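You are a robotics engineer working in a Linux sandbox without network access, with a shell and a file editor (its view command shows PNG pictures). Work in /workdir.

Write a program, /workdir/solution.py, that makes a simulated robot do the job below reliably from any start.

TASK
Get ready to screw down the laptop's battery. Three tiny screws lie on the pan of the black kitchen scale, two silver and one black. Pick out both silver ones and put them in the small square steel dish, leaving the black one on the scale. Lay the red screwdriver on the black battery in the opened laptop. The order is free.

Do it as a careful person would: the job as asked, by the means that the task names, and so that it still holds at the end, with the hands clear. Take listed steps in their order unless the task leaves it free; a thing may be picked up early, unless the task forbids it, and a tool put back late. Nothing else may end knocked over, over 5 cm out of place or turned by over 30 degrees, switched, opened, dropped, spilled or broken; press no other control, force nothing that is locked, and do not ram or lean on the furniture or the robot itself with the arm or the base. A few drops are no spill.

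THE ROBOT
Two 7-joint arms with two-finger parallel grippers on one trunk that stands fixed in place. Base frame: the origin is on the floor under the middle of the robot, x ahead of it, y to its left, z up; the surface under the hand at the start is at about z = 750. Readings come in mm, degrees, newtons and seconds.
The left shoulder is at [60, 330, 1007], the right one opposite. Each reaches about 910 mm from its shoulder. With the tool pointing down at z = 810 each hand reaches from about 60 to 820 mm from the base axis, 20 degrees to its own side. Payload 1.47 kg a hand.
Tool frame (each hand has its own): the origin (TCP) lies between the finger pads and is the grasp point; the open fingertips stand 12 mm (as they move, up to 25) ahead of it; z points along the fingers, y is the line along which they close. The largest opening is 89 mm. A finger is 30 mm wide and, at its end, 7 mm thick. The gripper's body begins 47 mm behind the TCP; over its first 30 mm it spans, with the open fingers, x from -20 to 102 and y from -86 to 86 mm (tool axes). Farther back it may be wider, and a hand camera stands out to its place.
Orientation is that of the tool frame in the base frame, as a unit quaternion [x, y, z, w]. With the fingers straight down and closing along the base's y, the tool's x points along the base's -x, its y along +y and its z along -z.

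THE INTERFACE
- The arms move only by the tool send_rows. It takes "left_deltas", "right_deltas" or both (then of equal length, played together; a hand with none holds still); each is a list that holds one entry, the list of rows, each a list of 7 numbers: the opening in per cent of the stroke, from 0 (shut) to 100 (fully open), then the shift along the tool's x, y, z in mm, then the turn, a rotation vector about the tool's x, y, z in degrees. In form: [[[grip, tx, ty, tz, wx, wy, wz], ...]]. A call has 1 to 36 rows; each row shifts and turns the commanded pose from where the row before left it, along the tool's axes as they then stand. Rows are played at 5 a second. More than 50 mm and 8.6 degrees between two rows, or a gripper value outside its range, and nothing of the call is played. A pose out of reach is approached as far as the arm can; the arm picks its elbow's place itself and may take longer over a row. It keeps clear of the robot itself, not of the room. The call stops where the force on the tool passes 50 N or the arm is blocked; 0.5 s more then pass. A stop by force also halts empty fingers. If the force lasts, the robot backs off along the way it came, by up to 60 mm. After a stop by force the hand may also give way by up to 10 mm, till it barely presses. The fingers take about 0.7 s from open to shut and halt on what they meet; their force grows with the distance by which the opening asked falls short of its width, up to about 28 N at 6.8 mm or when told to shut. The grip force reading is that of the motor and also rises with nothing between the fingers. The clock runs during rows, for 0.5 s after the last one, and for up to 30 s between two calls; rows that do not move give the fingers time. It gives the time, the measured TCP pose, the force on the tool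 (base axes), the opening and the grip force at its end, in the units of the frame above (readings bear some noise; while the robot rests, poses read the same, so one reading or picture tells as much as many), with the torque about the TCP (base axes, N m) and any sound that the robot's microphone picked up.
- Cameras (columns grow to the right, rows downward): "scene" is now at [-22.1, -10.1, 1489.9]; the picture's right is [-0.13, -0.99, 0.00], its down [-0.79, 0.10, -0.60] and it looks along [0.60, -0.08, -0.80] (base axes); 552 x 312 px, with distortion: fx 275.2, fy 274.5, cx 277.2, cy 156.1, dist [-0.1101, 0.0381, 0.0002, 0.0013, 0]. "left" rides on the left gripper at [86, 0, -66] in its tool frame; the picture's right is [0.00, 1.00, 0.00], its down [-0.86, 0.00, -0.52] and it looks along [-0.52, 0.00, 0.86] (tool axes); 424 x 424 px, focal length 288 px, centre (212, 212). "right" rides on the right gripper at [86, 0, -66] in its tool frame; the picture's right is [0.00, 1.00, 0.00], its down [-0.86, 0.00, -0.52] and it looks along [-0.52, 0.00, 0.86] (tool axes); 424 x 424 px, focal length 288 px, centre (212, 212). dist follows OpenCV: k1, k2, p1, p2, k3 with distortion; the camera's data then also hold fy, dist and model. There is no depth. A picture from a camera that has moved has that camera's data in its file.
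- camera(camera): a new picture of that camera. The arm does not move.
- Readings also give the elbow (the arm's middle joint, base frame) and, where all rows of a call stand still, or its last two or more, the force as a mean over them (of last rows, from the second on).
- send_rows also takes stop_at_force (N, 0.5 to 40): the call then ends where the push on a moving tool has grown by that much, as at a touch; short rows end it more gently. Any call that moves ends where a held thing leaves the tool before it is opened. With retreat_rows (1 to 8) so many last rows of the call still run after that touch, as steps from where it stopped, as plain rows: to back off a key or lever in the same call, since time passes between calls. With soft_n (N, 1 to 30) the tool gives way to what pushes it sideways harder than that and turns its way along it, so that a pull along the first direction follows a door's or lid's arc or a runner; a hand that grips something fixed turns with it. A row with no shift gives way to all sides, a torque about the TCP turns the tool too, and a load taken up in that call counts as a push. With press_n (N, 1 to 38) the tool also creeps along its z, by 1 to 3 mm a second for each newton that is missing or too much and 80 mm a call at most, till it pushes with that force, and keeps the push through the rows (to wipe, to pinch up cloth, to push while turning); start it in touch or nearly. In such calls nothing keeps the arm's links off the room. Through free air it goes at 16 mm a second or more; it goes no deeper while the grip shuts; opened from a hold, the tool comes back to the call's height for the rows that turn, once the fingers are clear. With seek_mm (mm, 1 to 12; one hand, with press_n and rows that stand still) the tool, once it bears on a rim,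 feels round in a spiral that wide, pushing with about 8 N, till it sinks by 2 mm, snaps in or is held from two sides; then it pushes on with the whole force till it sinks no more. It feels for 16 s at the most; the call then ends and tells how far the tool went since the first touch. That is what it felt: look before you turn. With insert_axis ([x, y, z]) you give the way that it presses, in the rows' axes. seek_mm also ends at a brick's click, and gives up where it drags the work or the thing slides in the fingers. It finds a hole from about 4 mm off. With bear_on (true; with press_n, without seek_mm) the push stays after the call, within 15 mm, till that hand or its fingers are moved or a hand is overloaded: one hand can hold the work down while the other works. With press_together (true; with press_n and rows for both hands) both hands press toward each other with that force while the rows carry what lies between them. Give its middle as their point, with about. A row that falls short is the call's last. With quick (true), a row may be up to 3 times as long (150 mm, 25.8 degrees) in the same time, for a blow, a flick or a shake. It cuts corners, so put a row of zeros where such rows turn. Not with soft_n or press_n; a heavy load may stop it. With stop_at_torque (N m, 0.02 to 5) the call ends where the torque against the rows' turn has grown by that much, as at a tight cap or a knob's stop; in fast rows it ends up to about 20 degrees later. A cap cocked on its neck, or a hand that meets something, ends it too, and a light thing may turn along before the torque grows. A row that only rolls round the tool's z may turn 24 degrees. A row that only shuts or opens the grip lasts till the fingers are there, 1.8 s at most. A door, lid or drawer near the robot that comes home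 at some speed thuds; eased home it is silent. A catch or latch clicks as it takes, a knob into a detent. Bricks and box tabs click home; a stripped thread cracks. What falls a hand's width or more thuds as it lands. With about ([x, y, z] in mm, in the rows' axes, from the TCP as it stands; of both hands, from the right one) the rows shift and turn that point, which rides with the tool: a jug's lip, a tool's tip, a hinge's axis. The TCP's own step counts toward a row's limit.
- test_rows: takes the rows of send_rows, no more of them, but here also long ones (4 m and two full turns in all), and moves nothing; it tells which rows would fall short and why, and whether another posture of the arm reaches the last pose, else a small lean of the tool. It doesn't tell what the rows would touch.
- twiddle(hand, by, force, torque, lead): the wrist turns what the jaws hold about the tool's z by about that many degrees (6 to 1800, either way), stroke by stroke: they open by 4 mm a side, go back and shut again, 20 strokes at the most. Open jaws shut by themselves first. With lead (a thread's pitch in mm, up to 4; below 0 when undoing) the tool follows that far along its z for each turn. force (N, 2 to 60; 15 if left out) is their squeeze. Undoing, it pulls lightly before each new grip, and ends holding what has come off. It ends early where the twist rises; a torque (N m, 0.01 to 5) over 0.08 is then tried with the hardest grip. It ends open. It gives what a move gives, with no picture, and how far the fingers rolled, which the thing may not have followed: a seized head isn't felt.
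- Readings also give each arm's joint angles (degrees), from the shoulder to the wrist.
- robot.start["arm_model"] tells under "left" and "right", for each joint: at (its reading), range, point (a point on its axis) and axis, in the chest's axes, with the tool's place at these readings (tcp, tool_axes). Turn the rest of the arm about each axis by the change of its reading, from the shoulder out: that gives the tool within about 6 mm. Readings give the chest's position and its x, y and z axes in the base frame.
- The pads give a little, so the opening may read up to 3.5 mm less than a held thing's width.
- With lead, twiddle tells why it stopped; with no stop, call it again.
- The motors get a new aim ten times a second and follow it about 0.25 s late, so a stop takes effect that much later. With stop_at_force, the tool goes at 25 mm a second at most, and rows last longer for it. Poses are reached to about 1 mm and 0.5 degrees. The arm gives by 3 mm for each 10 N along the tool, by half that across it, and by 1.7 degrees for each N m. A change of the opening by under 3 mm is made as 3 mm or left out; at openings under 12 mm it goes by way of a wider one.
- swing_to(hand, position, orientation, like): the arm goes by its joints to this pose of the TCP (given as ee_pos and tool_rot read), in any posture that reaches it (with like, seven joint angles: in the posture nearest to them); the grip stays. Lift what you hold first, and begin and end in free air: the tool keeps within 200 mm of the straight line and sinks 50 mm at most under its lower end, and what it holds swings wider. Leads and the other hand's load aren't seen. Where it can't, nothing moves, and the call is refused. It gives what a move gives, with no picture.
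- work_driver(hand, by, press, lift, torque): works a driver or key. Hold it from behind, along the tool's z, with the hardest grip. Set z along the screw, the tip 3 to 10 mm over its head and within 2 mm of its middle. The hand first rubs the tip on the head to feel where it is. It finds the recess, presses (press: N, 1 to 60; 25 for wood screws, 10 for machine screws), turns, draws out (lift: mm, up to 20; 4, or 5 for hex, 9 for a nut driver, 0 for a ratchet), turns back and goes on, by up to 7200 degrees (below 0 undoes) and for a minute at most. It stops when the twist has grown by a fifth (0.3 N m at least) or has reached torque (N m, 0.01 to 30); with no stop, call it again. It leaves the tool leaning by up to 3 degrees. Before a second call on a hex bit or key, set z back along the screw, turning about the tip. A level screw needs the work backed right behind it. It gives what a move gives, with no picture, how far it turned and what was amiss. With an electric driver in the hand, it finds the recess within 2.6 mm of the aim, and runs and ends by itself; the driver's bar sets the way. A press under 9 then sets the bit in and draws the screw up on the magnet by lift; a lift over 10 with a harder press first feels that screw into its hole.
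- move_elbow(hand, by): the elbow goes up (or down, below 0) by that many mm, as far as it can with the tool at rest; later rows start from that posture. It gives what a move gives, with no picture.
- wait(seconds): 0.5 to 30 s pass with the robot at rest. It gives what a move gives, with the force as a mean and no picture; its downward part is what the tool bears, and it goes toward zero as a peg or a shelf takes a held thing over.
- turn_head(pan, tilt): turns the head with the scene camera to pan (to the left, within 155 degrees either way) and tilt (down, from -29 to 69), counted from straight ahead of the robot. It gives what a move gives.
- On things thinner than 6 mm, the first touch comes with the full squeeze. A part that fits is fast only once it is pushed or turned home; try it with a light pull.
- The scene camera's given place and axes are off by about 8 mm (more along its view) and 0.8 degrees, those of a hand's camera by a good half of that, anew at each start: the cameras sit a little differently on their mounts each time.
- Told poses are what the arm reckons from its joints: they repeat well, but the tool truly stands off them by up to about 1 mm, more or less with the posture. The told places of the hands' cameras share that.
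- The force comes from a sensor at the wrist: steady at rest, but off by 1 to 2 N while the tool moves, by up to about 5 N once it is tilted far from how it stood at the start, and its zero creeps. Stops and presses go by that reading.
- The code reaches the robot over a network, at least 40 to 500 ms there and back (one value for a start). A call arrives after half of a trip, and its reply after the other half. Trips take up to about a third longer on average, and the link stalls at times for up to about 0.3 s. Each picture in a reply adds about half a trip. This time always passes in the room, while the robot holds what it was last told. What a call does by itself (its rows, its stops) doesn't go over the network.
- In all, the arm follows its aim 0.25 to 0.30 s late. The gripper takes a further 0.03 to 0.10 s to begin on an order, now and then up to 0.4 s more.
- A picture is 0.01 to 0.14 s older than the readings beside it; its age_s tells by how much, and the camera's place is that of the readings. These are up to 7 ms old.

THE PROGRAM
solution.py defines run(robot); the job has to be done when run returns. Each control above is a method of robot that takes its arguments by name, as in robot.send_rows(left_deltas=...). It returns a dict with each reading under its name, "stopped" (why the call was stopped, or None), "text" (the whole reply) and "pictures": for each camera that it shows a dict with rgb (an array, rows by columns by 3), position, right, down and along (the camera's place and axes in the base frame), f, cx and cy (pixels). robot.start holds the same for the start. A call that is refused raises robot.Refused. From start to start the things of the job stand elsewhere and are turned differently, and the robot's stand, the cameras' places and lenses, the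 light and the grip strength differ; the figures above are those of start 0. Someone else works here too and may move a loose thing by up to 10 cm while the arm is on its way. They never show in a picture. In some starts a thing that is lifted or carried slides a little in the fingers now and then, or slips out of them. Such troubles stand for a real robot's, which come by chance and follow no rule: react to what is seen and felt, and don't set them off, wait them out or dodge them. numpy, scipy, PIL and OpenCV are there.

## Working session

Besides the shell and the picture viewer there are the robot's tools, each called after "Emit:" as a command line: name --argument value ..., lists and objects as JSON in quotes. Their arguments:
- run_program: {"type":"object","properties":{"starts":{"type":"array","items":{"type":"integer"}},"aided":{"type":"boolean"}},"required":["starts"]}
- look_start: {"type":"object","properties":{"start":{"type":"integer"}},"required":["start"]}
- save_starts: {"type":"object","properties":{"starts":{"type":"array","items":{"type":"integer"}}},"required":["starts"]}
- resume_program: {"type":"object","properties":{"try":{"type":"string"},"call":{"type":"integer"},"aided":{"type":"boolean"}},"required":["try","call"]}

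Start 0 reads:
time: 0.0
left_ee_pos: [381.0, 89.5, 1075.2]
left_tool_rot: [0.0, 1.0, 0.0, 0.0]
left_wrist_force: [0.0, 0.0, 0.0]
left_wrist_torque: [0.0, 0.0, 0.0]
left_gripper_width: 88.8
left_grasp_force: 0.0
left_joint angles: [49.7, -15.4, -11.0, 114.8, -3.0, 80.3, -140.5]
left_elbow: [50.0, 358.0, 1302.9]
right_ee_pos: [423.9, -245.3, 1063.5]
right_tool_rot: [0.0, 1.0, 0.0, 0.0]
right_wrist_force: [0.0, 0.0, 0.0]
right_wrist_torque: [0.0, 0.0, 0.0]
right_gripper_width: 88.8
right_grasp_force: 0.0
right_joint angles: [91.0, -45.5, -53.2, 118.9, -34.8, 92.0, -133.6]
right_elbow: [104.9, -516.0, 1235.1]
chest position: [0.1, -0.1, 1007.1]
chest axes: [[1.0, -0.0002, 0.0], [0.0002, 1.0, 0.0], [0.0, 0.0, 1.0]]
head pan, tilt: [-7.2, 52.9]
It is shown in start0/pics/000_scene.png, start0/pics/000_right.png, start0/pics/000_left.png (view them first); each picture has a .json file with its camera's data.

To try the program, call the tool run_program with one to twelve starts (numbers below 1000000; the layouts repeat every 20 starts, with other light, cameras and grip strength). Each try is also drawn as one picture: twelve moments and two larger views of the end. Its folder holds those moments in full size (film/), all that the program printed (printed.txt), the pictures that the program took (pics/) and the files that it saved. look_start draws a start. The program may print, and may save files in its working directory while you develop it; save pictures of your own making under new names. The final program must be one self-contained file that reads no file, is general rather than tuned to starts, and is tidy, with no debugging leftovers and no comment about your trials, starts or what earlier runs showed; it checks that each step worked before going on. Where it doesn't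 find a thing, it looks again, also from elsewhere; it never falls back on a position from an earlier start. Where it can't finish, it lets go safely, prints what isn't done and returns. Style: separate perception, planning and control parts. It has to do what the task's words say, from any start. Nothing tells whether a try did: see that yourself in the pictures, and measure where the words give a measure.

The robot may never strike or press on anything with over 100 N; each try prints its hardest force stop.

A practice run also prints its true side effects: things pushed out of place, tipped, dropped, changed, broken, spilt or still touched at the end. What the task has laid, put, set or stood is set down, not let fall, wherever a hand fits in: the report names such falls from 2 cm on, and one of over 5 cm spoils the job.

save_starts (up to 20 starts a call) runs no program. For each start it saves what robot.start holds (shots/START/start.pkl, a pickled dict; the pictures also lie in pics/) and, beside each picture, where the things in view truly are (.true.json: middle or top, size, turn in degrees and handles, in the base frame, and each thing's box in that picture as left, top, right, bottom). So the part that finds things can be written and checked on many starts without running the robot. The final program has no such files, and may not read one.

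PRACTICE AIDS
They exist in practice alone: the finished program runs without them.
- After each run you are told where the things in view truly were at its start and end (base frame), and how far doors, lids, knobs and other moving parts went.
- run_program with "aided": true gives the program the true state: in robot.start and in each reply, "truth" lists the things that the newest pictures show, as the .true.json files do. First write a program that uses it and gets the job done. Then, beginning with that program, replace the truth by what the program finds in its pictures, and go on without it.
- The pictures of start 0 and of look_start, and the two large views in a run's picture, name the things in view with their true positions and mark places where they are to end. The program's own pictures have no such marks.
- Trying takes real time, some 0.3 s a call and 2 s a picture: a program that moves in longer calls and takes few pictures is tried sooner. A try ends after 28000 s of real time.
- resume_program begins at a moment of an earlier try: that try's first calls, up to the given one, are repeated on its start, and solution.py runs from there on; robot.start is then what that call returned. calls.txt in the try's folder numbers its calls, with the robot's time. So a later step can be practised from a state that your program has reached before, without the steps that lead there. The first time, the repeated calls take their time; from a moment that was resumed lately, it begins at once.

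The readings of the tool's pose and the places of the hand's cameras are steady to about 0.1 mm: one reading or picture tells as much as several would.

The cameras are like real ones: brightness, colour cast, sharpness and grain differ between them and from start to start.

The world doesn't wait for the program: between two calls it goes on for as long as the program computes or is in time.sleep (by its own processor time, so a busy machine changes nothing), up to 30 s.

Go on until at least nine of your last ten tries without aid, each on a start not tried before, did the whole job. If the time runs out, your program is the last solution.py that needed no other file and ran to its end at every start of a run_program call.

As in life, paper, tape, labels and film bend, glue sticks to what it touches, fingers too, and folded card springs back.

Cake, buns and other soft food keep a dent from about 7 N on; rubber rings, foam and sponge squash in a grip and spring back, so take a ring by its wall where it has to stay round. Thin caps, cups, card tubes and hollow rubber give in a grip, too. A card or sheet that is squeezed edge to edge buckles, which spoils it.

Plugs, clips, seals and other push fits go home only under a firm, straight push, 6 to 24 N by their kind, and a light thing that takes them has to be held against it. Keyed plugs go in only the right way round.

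```bash
cd /workdir; ls -laR . | head -50; cat start0/pics/*.json; nproc; free -g; python3 -c "import cv2, scipy, numpy; print(cv2.__version__, scipy.__version__, numpy.__version__)"; pip list 2>/dev/null
```

```text
.:
total 16
drwxr-xr-x  4 agent agent 4096 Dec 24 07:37 .
drwxr-xr-x 22 root  root  4096 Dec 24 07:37 ..
drwxr-xr-x  2 agent agent 4096 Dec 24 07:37 pics
drwxr-xr-x  3 agent agent 4096 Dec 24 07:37 start0

./pics:
total 8
drwxr-xr-x 2 agent agent 4096 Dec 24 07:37 .
drwxr-xr-x 4 agent agent 4096 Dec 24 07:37 ..

./start0:
total 12
drwxr-xr-x 3 agent agent 4096 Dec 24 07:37 .
drwxr-xr-x 4 agent agent 4096 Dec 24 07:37 ..
drwxr-xr-x 2 agent agent 4096 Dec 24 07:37 pics

./start0/pics:
total 880
drwxr-xr-x 2 agent agent   4096 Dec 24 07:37 .
drwxr-xr-x 3 agent agent   4096 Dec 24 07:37 ..
-rw-r--r-- 1 agent agent    194 Jan  1  1970 000_left.json
-rw-r--r-- 1 agent agent 302200 Jan  1  1970 000_left.png
-rw-r--r-- 1 agent agent    194 Jan  1  1970 000_right.json
-rw-r--r-- 1 agent agent 297579 Jan  1  1970 000_right.png
-rw-r--r-- 1 agent agent    275 Jan  1  1970 000_scene.json
-rw-r--r-- 1 agent agent 276256 Jan  1  1970 000_scene.png
{"position": [293.8, 89.9, 1141.9], "right": [-0.0002, 1.0, -0.0017], "down": [0.8559, 0.0011, 0.5172], "along": [0.5172, -0.0013, -0.8559], "f": 287.9, "cx": 212.0, "cy": 212.0, "age_s": 0.018}{"position": [337.6, -244.9, 1129.8], "right": [0.0002, 1.0, -0.0023], "down": [0.8562, 0.001, 0.5167], "along": [0.5167, -0.0021, -0.8562], "f": 287.9, "cx": 212.0, "cy": 212.0, "age_s": 0.032}{"position": [-22.1, -10.1, 1489.9], "right": [-0.1256, -0.9921, 0.0], "down": [-0.7917, 0.1002, -0.6026], "along": [0.5978, -0.0757, -0.7981], "f": 275.2, "cx": 277.2, "cy": 156.1, "fy": 274.5, "dist": [-0.1101, 0.0381, 0.0002, 0.0013, 0], "model":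 "radial", "age_s": 0.029}2
               total        used        free      shared  buff/cache   available
Mem:               3           0           3           0           0           3
Swap:              0           0           0
4.12.0 1.16.1 2.3.5
```

View /workdir/start0/pics/000_scene.png

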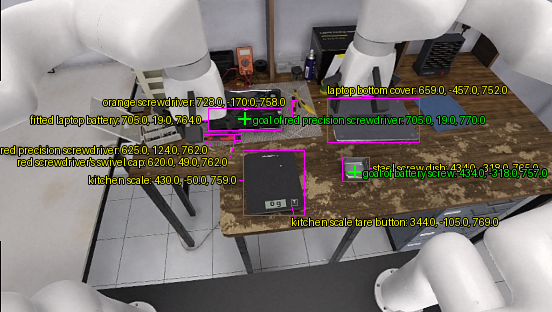

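View /workdir/start0/pics/000_right.png

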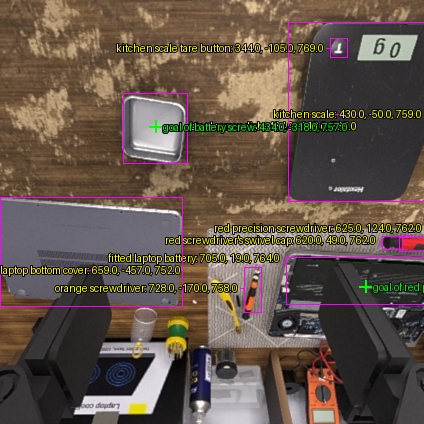

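View /workdir/start0/pics/000_left.png

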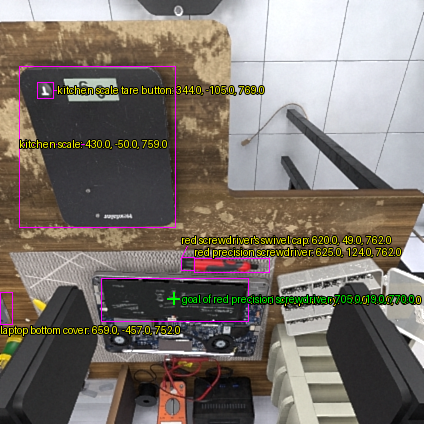

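Emit:
save_starts --starts '[0,1,2,3,4,5,6,7,8,9,10,11,12,13,14,15,16,17,18,19]'

```text
shots/0: start.pkl, pics/000_scene.true.json, pics/000_right.true.json, pics/000_left.true.json
shots/1: start.pkl, pics/000_scene.true.json, pics/000_right.true.json, pics/000_left.true.json
shots/2: start.pkl, pics/000_scene.true.json, pics/000_right.true.json, pics/000_left.true.json
shots/3: start.pkl, pics/000_scene.true.json, pics/000_right.true.json, pics/000_left.true.json
shots/4: start.pkl, pics/000_scene.true.json, pics/000_right.true.json, pics/000_left.true.json
shots/5: start.pkl, pics/000_scene.true.json, pics/000_right.true.json, pics/000_left.true.json
shots/6: start.pkl, pics/000_scene.true.json, pics/000_right.true.json, pics/000_left.true.json
shots/7: start.pkl, pics/000_scene.true.json, pics/000_right.true.json, pics/000_left.true.json
shots/8: start.pkl, pics/000_scene.true.json, pics/000_right.true.json, pics/000_left.true.json
shots/9: start.pkl, pics/000_scene.true.json, pics/000_right.true.json, pics/000_left.true.json
shots/10: start.pkl, pics/000_scene.true.json, pics/000_right.true.json, pics/000_left.true.json
shots/11: start.pkl, pics/000_scene.true.json, pics/000_right.true.json, pics/000_left.true.json
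shots/12: start.pkl, pics/000_scene.true.json, pics/000_right.true.json, pics/000_left.true.json
shots/13: start.pkl, pics/000_scene.true.json, pics/000_right.true.json, pics/000_left.true.json
shots/14: start.pkl, pics/000_scene.true.json, pics/000_right.true.json, pics/000_left.true.json
shots/15: start.pkl, pics/000_scene.true.json, pics/000_right.true.json, pics/000_left.true.json
shots/16: start.pkl, pics/000_scene.true.json, pics/000_right.true.json, pics/000_left.true.json
shots/17: start.pkl, pics/000_scene.true.json, pics/000_right.true.json, pics/000_left.true.json
shots/18: start.pkl, pics/000_scene.true.json, pics/000_right.true.json, pics/000_left.true.json
shots/19: start.pkl, pics/000_scene.true.json, pics/000_right.true.json, pics/000_left.true.json
```

```bash
cd /workdir; ls shots/0 shots/0/pics; cat shots/0/pics/*.true.json; python3 -c "
import pickle
d=pickle.load(open('shots/0/start.pkl','rb'))
for k,v in d.items():
    if k=='pictures':
        for c,p in v.items(): print(c,{a:(b if a!='rgb' else b.shape) for a,b in p.items()})
    else: print(k,repr(v))
"
```

```text
shots/0:
pics
start.pkl

shots/0/pics:
000_left.json
000_left.png
000_left.true.json
000_right.json
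000_right.png
000_right.true.json
000_scene.json
000_scene.png
000_scene.true.json
{"time_s": 0.0, "things": [{"name": "steel screw dish", "centre": [434.0, -318.0, 765.0], "size": [75.0, 75.0, 30.0], "yaw": 171.0, "tilt": 0, "foot_top_z": [750.0, 780.0]}, {"name": "red precision screwdriver", "centre": [625.0, 124.0, 762.0], "size": [128.0, 21.0, 21.0], "yaw": -94.0, "tilt": 0, "foot_top_z": [751.0, 772.0], "box": [194, 258, 269, 272]}, {"name": "fitted laptop battery", "centre": [705.0, 19.0, 764.0], "size": [264.0, 108.0, 6.0], "yaw": -94.0, "tilt": 0, "foot_top_z": [761.0, 767.0], "box": [101, 278, 248, 321]}, {"name": "kitchen scale tare button", "centre": [344.0, -105.0, 769.0], "handles": [[344.0, -105.0, 771.0]], "moves": "slides", "axis": [0.0, 0.0, -1.0], "now": -0.0, "shut_open": [0.0, 2.0], "box": [37, 82, 53, 98]}, {"name": "kitchen scale", "centre": [430.0, -50.0, 759.0], "size": [170.0, 220.0, 18.0], "yaw": -90.0, "tilt": 0, "foot_top_z": [750.0, 768.0], "box": [19, 66, 175, 227]}, {"name": "red screwdriver's swivel cap", "centre": [620.0, 49.0, 762.0], "moves": "turns", "axis": [-0.07, -1.0, 0.0], "pivot": [630.0, 188.0, 762.0], "now": -0.0, "shut_open": [0.0, 360.0], "box": [181, 257, 194, 270]}, {"name": "laptop bottom cover", "centre": [659.0, -457.0, 752.0], "size": [309.0, 217.0, 4.0], "yaw": -95.0, "tilt": 0, "foot_top_z": [750.0, 754.0], "box": [0, 292, 12, 324]}, {"name": "orange screwdriver", "centre": [728.0, -170.0, 758.0], "size": [105.0, 16.0, 16.0], "yaw": -7.0, "tilt": 3, "foot_top_z": [747.0, 768.0]}]}{"time_s": 0.0, "things": [{"name": "steel screw dish", "centre": [434.0, -318.0, 765.0], "size": [75.0, 75.0, 30.0], "yaw": 171.0, "tilt": 0, "foot_top_z": [750.0, 780.0], "box": [123, 93, 187, 163]}, {"name": "red precision screwdriver", "centre":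 [625.0, 124.0, 762.0], "size": [128.0, 21.0, 21.0], "yaw": -94.0, "tilt": 0, "foot_top_z": [751.0, 772.0], "box": [399, 237, 424, 251]}, {"name": "fitted laptop battery", "centre": [705.0, 19.0, 764.0], "size": [264.0, 108.0, 6.0], "yaw": -94.0, "tilt": 0, "foot_top_z": [761.0, 767.0], "box": [286, 257, 424, 304]}, {"name": "kitchen scale tare button", "centre": [344.0, -105.0, 769.0], "handles": [[344.0, -105.0, 771.0]], "moves": "slides", "axis": [0.0, 0.0, -1.0], "now": -0.0, "shut_open": [0.0, 2.0], "box": [330, 38, 347, 57]}, {"name": "kitchen scale", "centre": [430.0, -50.0, 759.0], "size": [170.0, 220.0, 18.0], "yaw": -90.0, "tilt": 0, "foot_top_z": [750.0, 768.0], "box": [288, 22, 424, 201]}, {"name": "red screwdriver's swivel cap", "centre": [620.0, 49.0, 762.0], "moves": "turns", "axis": [-0.07, -1.0, 0.0], "pivot": [630.0, 188.0, 762.0], "now": -0.0, "shut_open": [0.0, 360.0], "box": [382, 236, 402, 249]}, {"name": "laptop bottom cover", "centre": [659.0, -457.0, 752.0], "size": [309.0, 217.0, 4.0], "yaw": -95.0, "tilt": 0, "foot_top_z": [750.0, 754.0], "box": [0, 197, 182, 306]}, {"name": "orange screwdriver", "centre": [728.0, -170.0, 758.0], "size": [105.0, 16.0, 16.0], "yaw": -7.0, "tilt": 3, "foot_top_z": [747.0, 768.0], "box": [244, 267, 261, 312]}]}{"time_s": 0.0, "things": [{"name": "steel screw dish", "centre": [434.0, -318.0, 765.0], "size": [75.0, 75.0, 30.0], "yaw": 171.0, "tilt": 0, "foot_top_z": [750.0, 780.0], "box": [342, 157, 369, 181]}, {"name": "red precision screwdriver", "centre": [625.0, 124.0, 762.0], "size": [128.0, 21.0, 21.0], "yaw": -94.0, "tilt": 0, "foot_top_z": [751.0, 772.0], "box": [203, 134, 234, 141]}, {"name": "fitted laptop battery", "centre": [705.0, 19.0, 764.0], "size": [264.0, 108.0, 6.0], "yaw": -94.0, "tilt": 0, "foot_top_z":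 [761.0, 767.0], "box": [208, 108, 281, 130]}, {"name": "kitchen scale tare button", "centre": [344.0, -105.0, 769.0], "handles": [[344.0, -105.0, 771.0]], "moves": "slides", "axis": [0.0, 0.0, -1.0], "now": -0.0, "shut_open": [0.0, 2.0], "box": [291, 199, 297, 205]}, {"name": "kitchen scale", "centre": [430.0, -50.0, 759.0], "size": [170.0, 220.0, 18.0], "yaw": -90.0, "tilt": 0, "foot_top_z": [750.0, 768.0], "box": [243, 150, 304, 215]}, {"name": "red screwdriver's swivel cap", "centre": [620.0, 49.0, 762.0], "moves": "turns", "axis": [-0.07, -1.0, 0.0], "pivot": [630.0, 188.0, 762.0], "now": -0.0, "shut_open": [0.0, 360.0], "box": [234, 134, 241, 140]}, {"name": "laptop bottom cover", "centre": [659.0, -457.0, 752.0], "size": [309.0, 217.0, 4.0], "yaw": -95.0, "tilt": 0, "foot_top_z": [750.0, 754.0], "box": [327, 98, 419, 142]}, {"name": "orange screwdriver", "centre": [728.0, -170.0, 758.0], "size": [105.0, 16.0, 16.0], "yaw": -7.0, "tilt": 3, "foot_top_z": [747.0, 768.0], "box": [292, 100, 297, 120]}]}stopped None
text 'time: 0.0\nleft_ee_pos: [381.0, 89.5, 1075.2]\nleft_tool_rot: [0.0, 1.0, 0.0, 0.0]\nleft_wrist_force: [0.0, 0.0, 0.0]\nleft_wrist_torque: [0.0, 0.0, 0.0]\nleft_gripper_width: 88.8\nleft_grasp_force: 0.0\nleft_joint angles: [49.7, -15.4, -11.0, 114.8, -3.0, 80.3, -140.5]\nleft_elbow: [50.0, 358.0, 1302.9]\nright_ee_pos: [423.9, -245.3, 1063.5]\nright_tool_rot: [0.0, 1.0, 0.0, 0.0]\nright_wrist_force: [0.0, 0.0, 0.0]\nright_wrist_torque: [0.0, 0.0, 0.0]\nright_gripper_width: 88.8\nright_grasp_force: 0.0\nright_joint angles: [91.0, -45.5, -53.2, 118.9, -34.8, 92.0, -133.6]\nright_elbow: [104.9, -516.0, 1235.1]\nchest position: [0.1, -0.1, 1007.1]\nchest axes: [[1.0, -0.0002, 0.0], [0.0002, 1.0, 0.0], [0.0, 0.0, 1.0]]\nhead pan, tilt: [-7.2, 52.9]'
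time 0.0
left_ee_pos [381.0, 89.5, 1075.2]
left_tool_rot [0.0, 1.0, 0.0, 0.0]
left_wrist_force [0.0, 0.0, 0.0]
left_wrist_torque [0.0, 0.0, 0.0]
left_gripper_width 88.8
left_grasp_force 0.0
left_joint angles [49.7, -15.4, -11.0, 114.8, -3.0, 80.3, -140.5]
left_elbow [50.0, 358.0, 1302.9]
right_ee_pos [423.9, -245.3, 1063.5]
right_tool_rot [0.0, 1.0, 0.0, 0.0]
right_wrist_force [0.0, 0.0, 0.0]
right_wrist_torque [0.0, 0.0, 0.0]
right_gripper_width 88.8
right_grasp_force 0.0
right_joint angles [91.0, -45.5, -53.2, 118.9, -34.8, 92.0, -133.6]
right_elbow [104.9, -516.0, 1235.1]
chest position [0.1, -0.1, 1007.1]
chest axes [[1.0, -0.0002, 0.0], [0.0002, 1.0, 0.0], [0.0, 0.0, 1.0]]
head pan, tilt [-7.2, 52.9]
scene {'position': array([ -22.1,  -10.1, 1489.9]), 'right': array([-0.1256, -0.9921,  0.    ]), 'down': array([-0.7917,  0.1002, -0.6026]), 'along': array([ 0.5978, -0.0757, -0.7981]), 'f': 275.2, 'cx': 277.2, 'cy': 156.1, 'fy': 274.5, 'dist': array([-0.1101,  0.0381,  0.0002,  0.0013,  0.    ]), 'model': 'radial', 'age_s': 0.029, 'rgb': (312, 552, 3)}
right {'position': array([ 337.6, -244.9, 1129.8]), 'right': array([ 2.0e-04,  1.0e+00, -2.3e-03]), 'down': array([0.8562, 0.001 , 0.5167]), 'along': array([ 0.5167, -0.0021, -0.8562]), 'f': 287.9, 'cx': 212.0, 'cy': 212.0, 'age_s': 0.032, 'rgb': (424, 424, 3)}
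left {'position': array([ 293.8,   89.9, 1141.9]), 'right': array([-2.0e-04,  1.0e+00, -1.7e-03]), 'down': array([0.8559, 0.0011, 0.5172]), 'along': array([ 0.5172, -0.0013, -0.8559]), 'f': 287.9, 'cx': 212.0, 'cy': 212.0, 'age_s': 0.018, 'rgb': (424, 424, 3)}
arm_model {'left': {'at': [49.65, -15.37, -11.02, 114.77, -2.97, 80.33, -140.48], 'range': [[-175.0, 175.0], [-116.0, 118.0], [-175.0, 175.0], [-3.0, 181.0], [-175.0, 175.0], [-95.0, 178.0], [-175.0, 175.0]], 'point': [[60.0, 330.0, 0.0], [60.0, 330.0, 0.0], [9.7, 389.2, 282.5], [49.6, 357.8, 296.2], [322.6, 137.8, 315.0], [322.6, 137.8, 315.0], [381.3, 89.5, 218.0]], 'axis': [[0.0, 0.0, -1.0], [0.7621, 0.6474, 0.0], [0.1716, -0.2019, -0.9643], [0.6287, 0.776, -0.0507], [-0.7606, 0.6271, 0.1679], [0.6362, 0.7715, 0.0003], [-0.0003, -0.0002, 1.0]], 'slides': [False, False, False, False, False, False, False], 'tcp': [381.3, 89.5, 68.2], 'tool_axes': [[-1.0, -0.0002, -0.0002], [-0.0002, 1.0, 0.0002], [0.0003, 0.0002, -1.0]]}, 'right': {'at': [90.97, -45.48, -53.23, 118.92, -34.85, 92.0, -133.58], 'range': [[-175.0, 175.0], [-116.0, 118.0], [-175.0, 175.0], [-3.0, 181.0], [-175.0, 175.0], [-95.0, 178.0], [-175.0, 175.0]], 'point': [[60.0, -330.0, 0.0], [60.0, -330.0, 0.0], [63.5, -538.9, 205.4], [105.2, -516.1, 227.8], [371.8, -300.3, 303.3], [371.8, -300.3, 303.3], [424.1, -245.3, 206.2]], 'axis': [[0.0, 0.0, 1.0], [-0.9999, -0.0169, 0.0], [0.012, -0.7129, 0.7011], [-0.608, 0.5514, 0.5711], [0.689, 0.7239, 0.0346], [-0.7243, 0.6894, 0.0001], [-0.0003, -0.0002, -1.0]], 'slides': [False, False, False, False, False, False, False], 'tcp': [424.1, -245.3, 56.4], 'tool_axes': [[-1.0, 0.0002, 0.0003], [0.0002, 1.0, -0.0002], [-0.0003, -0.0002, -1.0]]}}
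```

```bash
cd /workdir; cat > table.py <<'E'
import json,pickle,sys
for s in range(20):
    t=json.load(open(f'shots/{s}/pics/000_scene.true.json'))['things']
    d=pickle.load(open(f'shots/{s}/start.pkl','rb'))
    print(s,d['left_ee_pos'],d['right_ee_pos'],d['head pan, tilt'],d['chest position'],[round(d['pictures'][c]['f'],1) for c in d['pictures']], d['left_tool_rot'])
    for x in t:
        if 'size' in x: print('    ',x['name'],x['centre'],x['size'],x['yaw'],x['tilt'],x['foot_top_z'])
E
python3 table.py
python3 -c "
from PIL import Image
for k in range(2):
    W=Image.new('RGB',(552*3,312*4))
    for i in range(10):
        W.paste(Image.open(f'shots/{k*10+i}/pics/000_scene.png'),(552*(i%3),312*(i//3)))
    W.save(f'pics/scenes{k}.png')
"
```

```text
0 [381.0, 89.5, 1075.2] [423.9, -245.3, 1063.5] [-7.2, 52.9] [0.1, -0.1, 1007.1] [275.2, 287.9, 287.9] [0.0, 1.0, 0.0, 0.0]
     steel screw dish [434.0, -318.0, 765.0] [75.0, 75.0, 30.0] 171.0 0 [750.0, 780.0]
     red precision screwdriver [625.0, 124.0, 762.0] [128.0, 21.0, 21.0] -94.0 0 [751.0, 772.0]
     fitted laptop battery [705.0, 19.0, 764.0] [264.0, 108.0, 6.0] -94.0 0 [761.0, 767.0]
     kitchen scale [430.0, -50.0, 759.0] [170.0, 220.0, 18.0] -90.0 0 [750.0, 768.0]
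     laptop bottom cover [659.0, -457.0, 752.0] [309.0, 217.0, 4.0] -95.0 0 [750.0, 754.0]
     orange screwdriver [728.0, -170.0, 758.0] [105.0, 16.0, 16.0] -7.0 3 [747.0, 768.0]
1 [425.2, 182.7, 1065.2] [425.6, -184.0, 1052.5] [-0.5, 51.6] [0.0, -0.1, 1007.1] [222.1, 287.9, 287.9] [0.0, 1.0, 0.0, 0.0]
     steel screw dish [495.0, -390.0, 765.0] [75.0, 75.0, 30.0] -178.0 0 [750.0, 780.0]
     red precision screwdriver [675.0, 174.0, 762.0] [128.0, 21.0, 21.0] -94.0 0 [751.0, 772.0]
     fitted laptop battery [755.0, 69.0, 764.0] [264.0, 108.0, 6.0] -94.0 0 [761.0, 767.0]
     kitchen scale [480.0, 0.0, 759.0] [170.0, 220.0, 18.0] -90.0 0 [750.0, 768.0]
2 [422.5, 188.4, 1006.4] [433.7, -161.7, 1037.1] [-7.8, 46.7] [-0.0, 0.0, 1007.2] [231.9, 287.9, 287.9] [0.0, 1.0, 0.0, 0.0]
     steel screw dish [552.0, -148.0, 765.0] [75.0, 75.0, 30.0] 164.0 0 [750.0, 780.0]
     red precision screwdriver [725.0, 174.0, 762.0] [128.0, 21.0, 21.0] -94.0 0 [751.0, 772.0]
     fitted laptop battery [805.0, 69.0, 764.0] [264.0, 108.0, 6.0] -94.0 0 [761.0, 767.0]
     kitchen scale [530.0, 0.0, 759.0] [170.0, 220.0, 18.0] -90.0 0 [750.0, 768.0]
3 [420.9, 193.0, 1032.7] [425.0, -183.3, 1082.3] [5.5, 48.3] [-0.0, 0.1, 1007.1] [226.7, 287.9, 287.9] [0.001, 1.0, 0.0, 0.0]
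     steel screw dish [391.0, -259.0, 765.0] [75.0, 75.0, 30.0] -174.0 0 [750.0, 780.0]
     red precision screwdriver [625.0, 224.0, 762.0] [128.0, 21.0, 21.0] -94.0 0 [751.0, 772.0]
     fitted laptop battery [705.0, 119.0, 764.0] [264.0, 108.0, 6.0] -94.0 0 [761.0, 767.0]
     kitchen scale [430.0, 50.0, 759.0] [170.0, 220.0, 18.0] -90.0 0 [750.0, 768.0]
     laptop bottom cover [659.0, -357.0, 752.0] [309.0, 217.0, 4.0] -95.0 0 [750.0, 754.0]
     compartment screw box [701.0, 401.0, 767.0] [172.0, 131.0, 34.0] -76.0 0 [750.0, 784.0]
     opened laptop [758.0, 129.0, 762.0] [314.0, 218.0, 12.0] -94.0 0 [757.0, 768.0]
4 [409.9, 215.0, 1032.1] [440.8, -140.5, 1060.0] [17.5, 51.2] [0.0, -0.0, 1007.1] [203.6, 287.9, 287.9] [0.001, 1.0, 0.0, 0.0]
     steel screw dish [509.0, -264.0, 765.0] [75.0, 75.0, 30.0] 13.0 0 [750.0, 780.0]
     red precision screwdriver [675.0, 224.0, 762.0] [128.0, 21.0, 21.0] -94.0 0 [751.0, 772.0]
     fitted laptop battery [755.0, 119.0, 764.0] [264.0, 108.0, 6.0] -94.0 0 [761.0, 767.0]
     kitchen scale [480.0, 50.0, 759.0] [170.0, 220.0, 18.0] -90.0 0 [750.0, 768.0]
5 [444.1, 130.1, 1037.2] [347.4, -180.6, 1101.2] [-18.7, 42.2] [0.0, -0.1, 1007.0] [275.6, 287.9, 287.9] [0.001, 1.0, 0.0, 0.0]
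     steel screw dish [420.0, -386.0, 765.0] [75.0, 75.0, 30.0] -163.0 0 [750.0, 780.0]
     red precision screwdriver [625.0, 124.0, 762.0] [128.0, 21.0, 21.0] -94.0 0 [751.0, 772.0]
     fitted laptop battery [705.0, 19.0, 764.0] [264.0, 108.0, 6.0] -94.0 0 [761.0, 767.0]
     kitchen scale [430.0, -50.0, 759.0] [170.0, 220.0, 18.0] -90.0 0 [750.0, 768.0]
     compartment screw box [701.0, 301.0, 767.0] [172.0, 131.0, 34.0] -76.0 0 [750.0, 784.0]
     large hinge plate [676.0, 353.0, 754.0] [32.0, 16.0, 2.0] -73.0 3 [752.0, 756.0]
     port board [672.0, 370.0, 755.0] [18.0, 10.0, 3.0] 25.0 14 [752.0, 758.0]
     opened laptop [758.0, 29.0, 762.0] [314.0, 218.0, 12.0] -94.0 0 [757.0, 768.0]
     port board [694.0, 360.0, 754.0] [18.0, 10.0, 3.0] 7.0 0 [752.0, 755.0]
     small coin cell [692.0, 374.0, 754.0] [16.0, 16.0, 3.0] -76.0 0 [752.0, 755.0]
6 [435.4, 231.1, 991.5] [428.9, -173.7, 1026.5] [9.4, 57.9] [0.2, 0.0, 1007.0] [228.1, 287.9, 287.9] [0.001, 1.0, 0.0, 0.0]
     steel screw dish [536.0, -147.0, 765.0] [75.0, 75.0, 30.0] 70.0 0 [750.0, 780.0]
     red precision screwdriver [675.0, 224.0, 762.0] [128.0, 21.0, 21.0] -94.0 0 [751.0, 772.0]
     fitted laptop battery [755.0, 119.0, 764.0] [264.0, 108.0, 6.0] -94.0 0 [761.0, 767.0]
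     kitchen scale [480.0, 50.0, 759.0] [170.0, 220.0, 18.0] -90.0 0 [750.0, 768.0]
     compartment screw box [751.0, 401.0, 767.0] [172.0, 131.0, 34.0] -76.0 0 [750.0, 784.0]
     laptop bottom cover [709.0, -357.0, 752.0] [309.0, 217.0, 4.0] -95.0 0 [750.0, 754.0]
7 [424.4, 184.3, 1007.0] [430.3, -170.2, 1044.1] [-18.3, 60.2] [0.1, -0.1, 1006.9] [225.5, 287.9, 287.9] [0.0, 1.0, 0.0, 0.0]
     steel screw dish [378.0, -366.0, 765.0] [75.0, 75.0, 30.0] -79.0 0 [750.0, 780.0]
     red precision screwdriver [625.0, 174.0, 762.0] [128.0, 21.0, 21.0] -94.0 0 [751.0, 772.0]
     fitted laptop battery [705.0, 69.0, 764.0] [264.0, 108.0, 6.0] -94.0 0 [761.0, 767.0]
     kitchen scale [430.0, 0.0, 759.0] [170.0, 220.0, 18.0] -90.0 0 [750.0, 768.0]
     compartment screw box [701.0, 351.0, 767.0] [172.0, 131.0, 34.0] -76.0 0 [750.0, 784.0]
     orange screwdriver [728.0, -120.0, 758.0] [105.0, 16.0, 16.0] -7.0 3 [747.0, 768.0]
     opened laptop [758.0, 79.0, 762.0] [314.0, 218.0, 12.0] -94.0 0 [757.0, 768.0]
     laptop bottom cover [659.0, -407.0, 752.0] [309.0, 217.0, 4.0] -95.0 0 [750.0, 754.0]
     loose rubber foot [766.0, -145.0, 753.0] [32.0, 6.0, 4.0] 10.0 0 [751.0, 755.0]
     woven work mat [757.0, 23.0, 751.0] [452.0, 313.0, 1.0] -90.0 0 [750.0, 751.0]
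8 [380.2, 93.0, 1079.0] [492.7, -301.4, 1008.1] [-11.1, 44.4] [0.0, 0.0, 1007.0] [255.9, 287.9, 287.9] [0.0, 1.0, 0.0, 0.0]
     steel screw dish [484.0, -400.0, 765.0] [75.0, 75.0, 30.0] 6.0 0 [750.0, 780.0]
     red precision screwdriver [625.0, 174.0, 762.0] [128.0, 21.0, 21.0] -94.0 0 [751.0, 772.0]
     fitted laptop battery [705.0, 69.0, 764.0] [264.0, 108.0, 6.0] -94.0 0 [761.0, 767.0]
     laptop bottom cover [659.0, -407.0, 752.0] [309.0, 217.0, 4.0] -95.0 0 [750.0, 754.0]
     kitchen scale [430.0, 0.0, 759.0] [170.0, 220.0, 18.0] -90.0 0 [750.0, 768.0]
     bit holder cover [809.0, -327.0, 794.0] [43.0, 43.0, 88.0] -90.0 0 [750.0, 838.0]
     orange screwdriver [728.0, -120.0, 758.0] [105.0, 16.0, 16.0] -7.0 3 [747.0, 768.0]
     loose rubber foot [766.0, -145.0, 753.0] [32.0, 6.0, 4.0] 10.0 0 [751.0, 755.0]
     cleaning toothbrush [779.0, -161.0, 758.0] [155.0, 20.0, 14.0] 20.0 0 [751.0, 765.0]
     screwdriver bit holder [830.0, -263.0, 777.0] [41.0, 41.0, 55.0] -90.0 0 [750.0, 805.0]
9 [365.5, 140.0, 1078.4] [372.3, -121.5, 1098.4] [-9.1, 41.8] [-0.0, 0.1, 1006.9] [262.3, 287.9, 287.9] [0.0, 1.0, 0.0, 0.0]
     steel screw dish [562.0, -337.0, 765.0] [75.0, 75.0, 30.0] 126.0 0 [750.0, 780.0]
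     red precision screwdriver [725.0, 224.0, 762.0] [128.0, 21.0, 21.0] -94.0 0 [751.0, 772.0]
     fitted laptop battery [805.0, 119.0, 764.0] [264.0, 108.0, 6.0] -94.0 0 [761.0, 767.0]
     kitchen scale [530.0, 50.0, 759.0] [170.0, 220.0, 18.0] -90.0 0 [750.0, 768.0]
10 [434.5, 157.9, 1019.9] [436.8, -154.6, 1013.0] [9.8, 43.4] [-0.0, 0.2, 1007.0] [275.9, 287.9, 287.9] [0.0, 1.0, -0.001, 0.0]
     steel screw dish [494.0, -241.0, 765.0] [75.0, 75.0, 30.0] -2.0 0 [750.0, 780.0]
     red precision screwdriver [725.0, 174.0, 762.0] [128.0, 21.0, 21.0] -94.0 0 [751.0, 772.0]
     fitted laptop battery [805.0, 69.0, 764.0] [264.0, 108.0, 6.0] -94.0 0 [761.0, 767.0]
     kitchen scale [530.0, 0.0, 759.0] [170.0, 220.0, 18.0] -90.0 0 [750.0, 768.0]
11 [450.3, 232.7, 1078.0] [428.2, -174.6, 1071.2] [-2.8, 44.0] [0.3, -0.0, 1006.9] [220.1, 287.9, 287.9] [0.0, 1.0, 0.0, 0.0]
     steel screw dish [387.0, -224.0, 765.0] [75.0, 75.0, 30.0] -174.0 0 [750.0, 780.0]
     red precision screwdriver [675.0, 224.0, 762.0] [128.0, 21.0, 21.0] -94.0 0 [751.0, 772.0]
     fitted laptop battery [755.0, 119.0, 764.0] [264.0, 108.0, 6.0] -94.0 0 [761.0, 767.0]
     kitchen scale [480.0, 50.0, 759.0] [170.0, 220.0, 18.0] -90.0 0 [750.0, 768.0]
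12 [428.6, 174.5, 1076.0] [422.0, -189.7, 1043.5] [-7.1, 50.7] [0.0, -0.1, 1007.0] [228.1, 287.9, 287.9] [0.0, 1.0, 0.0, -0.001]
     steel screw dish [532.0, -187.0, 765.0] [75.0, 75.0, 30.0] 26.0 0 [750.0, 780.0]
     red precision screwdriver [625.0, 174.0, 762.0] [128.0, 21.0, 21.0] -94.0 0 [751.0, 772.0]
     fitted laptop battery [705.0, 69.0, 764.0] [264.0, 108.0, 6.0] -94.0 0 [761.0, 767.0]
     kitchen scale [430.0, 0.0, 759.0] [170.0, 220.0, 18.0] -90.0 0 [750.0, 768.0]
     laptop bottom cover [659.0, -407.0, 752.0] [309.0, 217.0, 4.0] -95.0 0 [750.0, 754.0]
     orange screwdriver [728.0, -120.0, 758.0] [105.0, 16.0, 16.0] -7.0 3 [747.0, 768.0]
13 [376.2, 109.2, 1083.2] [476.7, -218.5, 1001.7] [-15.8, 57.1] [0.1, -0.1, 1007.1] [228.6, 287.9, 287.9] [0.0, 1.0, 0.0, 0.0]
     steel screw dish [439.0, -353.0, 765.0] [75.0, 75.0, 30.0] 79.0 0 [750.0, 780.0]
     red precision screwdriver [675.0, 174.0, 762.0] [128.0, 21.0, 21.0] -94.0 0 [751.0, 772.0]
     fitted laptop battery [755.0, 69.0, 764.0] [264.0, 108.0, 6.0] -94.0 0 [761.0, 767.0]
     kitchen scale [480.0, 0.0, 759.0] [170.0, 220.0, 18.0] -90.0 0 [750.0, 768.0]
     laptop bottom cover [709.0, -407.0, 752.0] [309.0, 217.0, 4.0] -95.0 0 [750.0, 754.0]
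     orange screwdriver [778.0, -120.0, 758.0] [105.0, 16.0, 16.0] -7.0 3 [747.0, 768.0]
     loose rubber foot [816.0, -145.0, 753.0] [32.0, 6.0, 4.0] 10.0 0 [751.0, 755.0]
     cleaning toothbrush [829.0, -161.0, 758.0] [155.0, 20.0, 14.0] 20.0 0 [751.0, 765.0]
     bit holder cover [859.0, -327.0, 794.0] [43.0, 43.0, 88.0] -90.0 0 [750.0, 838.0]
14 [409.3, 216.1, 1026.4] [435.6, -156.9, 1037.4] [-6.9, 50.2] [0.1, 0.0, 1007.0] [249.1, 287.9, 287.9] [0.001, 1.0, -0.001, 0.001]
     steel screw dish [371.0, -157.0, 765.0] [75.0, 75.0, 30.0] 171.0 0 [750.0, 780.0]
     red precision screwdriver [675.0, 174.0, 762.0] [128.0, 21.0, 21.0] -94.0 0 [751.0, 772.0]
     fitted laptop battery [755.0, 69.0, 764.0] [264.0, 108.0, 6.0] -94.0 0 [761.0, 767.0]
     kitchen scale [480.0, 0.0, 759.0] [170.0, 220.0, 18.0] -90.0 0 [750.0, 768.0]
15 [427.8, 175.8, 1010.0] [444.3, -129.5, 1053.4] [7.1, 47.4] [-0.0, 0.1, 1007.0] [212.6, 287.9, 287.9] [0.0, 1.0, 0.0, 0.0]
     steel screw dish [537.0, -279.0, 765.0] [75.0, 75.0, 30.0] 14.0 0 [750.0, 780.0]
     red precision screwdriver [675.0, 224.0, 762.0] [128.0, 21.0, 21.0] -94.0 0 [751.0, 772.0]
     fitted laptop battery [755.0, 119.0, 764.0] [264.0, 108.0, 6.0] -94.0 0 [761.0, 767.0]
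     kitchen scale [480.0, 50.0, 759.0] [170.0, 220.0, 18.0] -90.0 0 [750.0, 768.0]
16 [363.7, 145.2, 1097.3] [423.4, -185.9, 1018.5] [-17.8, 50.3] [-0.1, -0.1, 1007.0] [253.2, 287.9, 287.9] [0.0, 1.0, 0.0, 0.0]
     steel screw dish [372.0, -338.0, 765.0] [75.0, 75.0, 30.0] -167.0 0 [750.0, 780.0]
     red precision screwdriver [625.0, 174.0, 762.0] [128.0, 21.0, 21.0] -94.0 0 [751.0, 772.0]
     fitted laptop battery [705.0, 69.0, 764.0] [264.0, 108.0, 6.0] -94.0 0 [761.0, 767.0]
     kitchen scale [430.0, 0.0, 759.0] [170.0, 220.0, 18.0] -90.0 0 [750.0, 768.0]
     laptop bottom cover [659.0, -407.0, 752.0] [309.0, 217.0, 4.0] -95.0 0 [750.0, 754.0]
     orange screwdriver [728.0, -120.0, 758.0] [105.0, 16.0, 16.0] -7.0 3 [747.0, 768.0]
     loose rubber foot [766.0, -145.0, 753.0] [32.0, 6.0, 4.0] 10.0 0 [751.0, 755.0]
     cleaning toothbrush [779.0, -161.0, 758.0] [155.0, 20.0, 14.0] 20.0 0 [751.0, 765.0]
17 [479.6, 235.1, 1010.4] [358.4, -156.8, 1097.7] [4.9, 43.3] [-0.1, -0.1, 1007.0] [254.4, 287.9, 287.9] [0.0, 1.0, 0.0, 0.0]
     steel screw dish [524.0, -409.0, 765.0] [75.0, 75.0, 30.0] -166.0 0 [750.0, 780.0]
     red precision screwdriver [675.0, 174.0, 762.0] [128.0, 21.0, 21.0] -94.0 0 [751.0, 772.0]
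     fitted laptop battery [755.0, 69.0, 764.0] [264.0, 108.0, 6.0] -94.0 0 [761.0, 767.0]
     kitchen scale [480.0, 0.0, 759.0] [170.0, 220.0, 18.0] -90.0 0 [750.0, 768.0]
     compartment screw box [750.0, 351.0, 767.0] [172.0, 131.0, 34.0] -76.0 0 [750.0, 784.0]
     large hinge plate [726.0, 403.0, 754.0] [32.0, 16.0, 2.0] -73.0 3 [752.0, 756.0]
     port board [722.0, 420.0, 755.0] [18.0, 10.0, 3.0] 25.0 14 [752.0, 758.0]
     narrow hinge plate [752.0, 395.0, 753.0] [20.0, 12.0, 2.0] -87.0 0 [752.0, 754.0]
     port board [744.0, 410.0, 754.0] [18.0, 10.0, 3.0] 7.0 0 [752.0, 755.0]
     small coin cell [742.0, 424.0, 754.0] [16.0, 16.0, 3.0] -76.0 0 [752.0, 755.0]
     large coin cell [772.0, 405.0, 754.0] [18.0, 18.0, 3.0] -75.0 0 [752.0, 755.0]
     dark-wired power jack [774.0, 423.0, 756.0] [27.0, 10.0, 8.0] 14.0 0 [752.0, 760.0]
     pink-wired power jack [774.0, 433.0, 756.0] [27.0, 10.0, 8.0] -1.0 0 [752.0, 760.0]
18 [445.3, 214.7, 999.6] [434.3, -162.0, 1048.0] [-4.7, 53.7] [-0.2, 0.2, 1007.1] [258.4, 287.9, 287.9] [-0.001, 1.0, 0.0, 0.0]
     steel screw dish [553.0, -276.0, 765.0] [75.0, 75.0, 30.0] -77.0 0 [750.0, 780.0]
     red precision screwdriver [725.0, 174.0, 762.0] [128.0, 21.0, 21.0] -94.0 0 [751.0, 772.0]
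     fitted laptop battery [805.0, 69.0, 764.0] [264.0, 108.0, 6.0] -94.0 0 [761.0, 767.0]
     kitchen scale [530.0, 0.0, 759.0] [170.0, 220.0, 18.0] -90.0 0 [750.0, 768.0]
     compartment screw box [801.0, 351.0, 767.0] [172.0, 131.0, 34.0] -76.0 0 [750.0, 784.0]
19 [439.0, 146.7, 1027.6] [430.1, -170.1, 1012.3] [-4.2, 57.6] [-0.2, -0.1, 1007.1] [251.7, 287.9, 287.9] [0.0, 1.0, 0.0, 0.0]
     steel screw dish [403.0, -202.0, 765.0] [75.0, 75.0, 30.0] 135.0 0 [750.0, 780.0]
     red precision screwdriver [675.0, 174.0, 762.0] [128.0, 21.0, 21.0] -94.0 0 [751.0, 772.0]
     fitted laptop battery [755.0, 69.0, 764.0] [264.0, 108.0, 6.0] -94.0 0 [761.0, 767.0]
     kitchen scale [480.0, 0.0, 759.0] [170.0, 220.0, 18.0] -90.0 0 [750.0, 768.0]
     orange screwdriver [778.0, -120.0, 758.0] [105.0, 16.0, 16.0] -7.0 3 [747.0, 768.0]
     laptop bottom cover [709.0, -407.0, 752.0] [309.0, 217.0, 4.0] -95.0 0 [750.0, 754.0]
```

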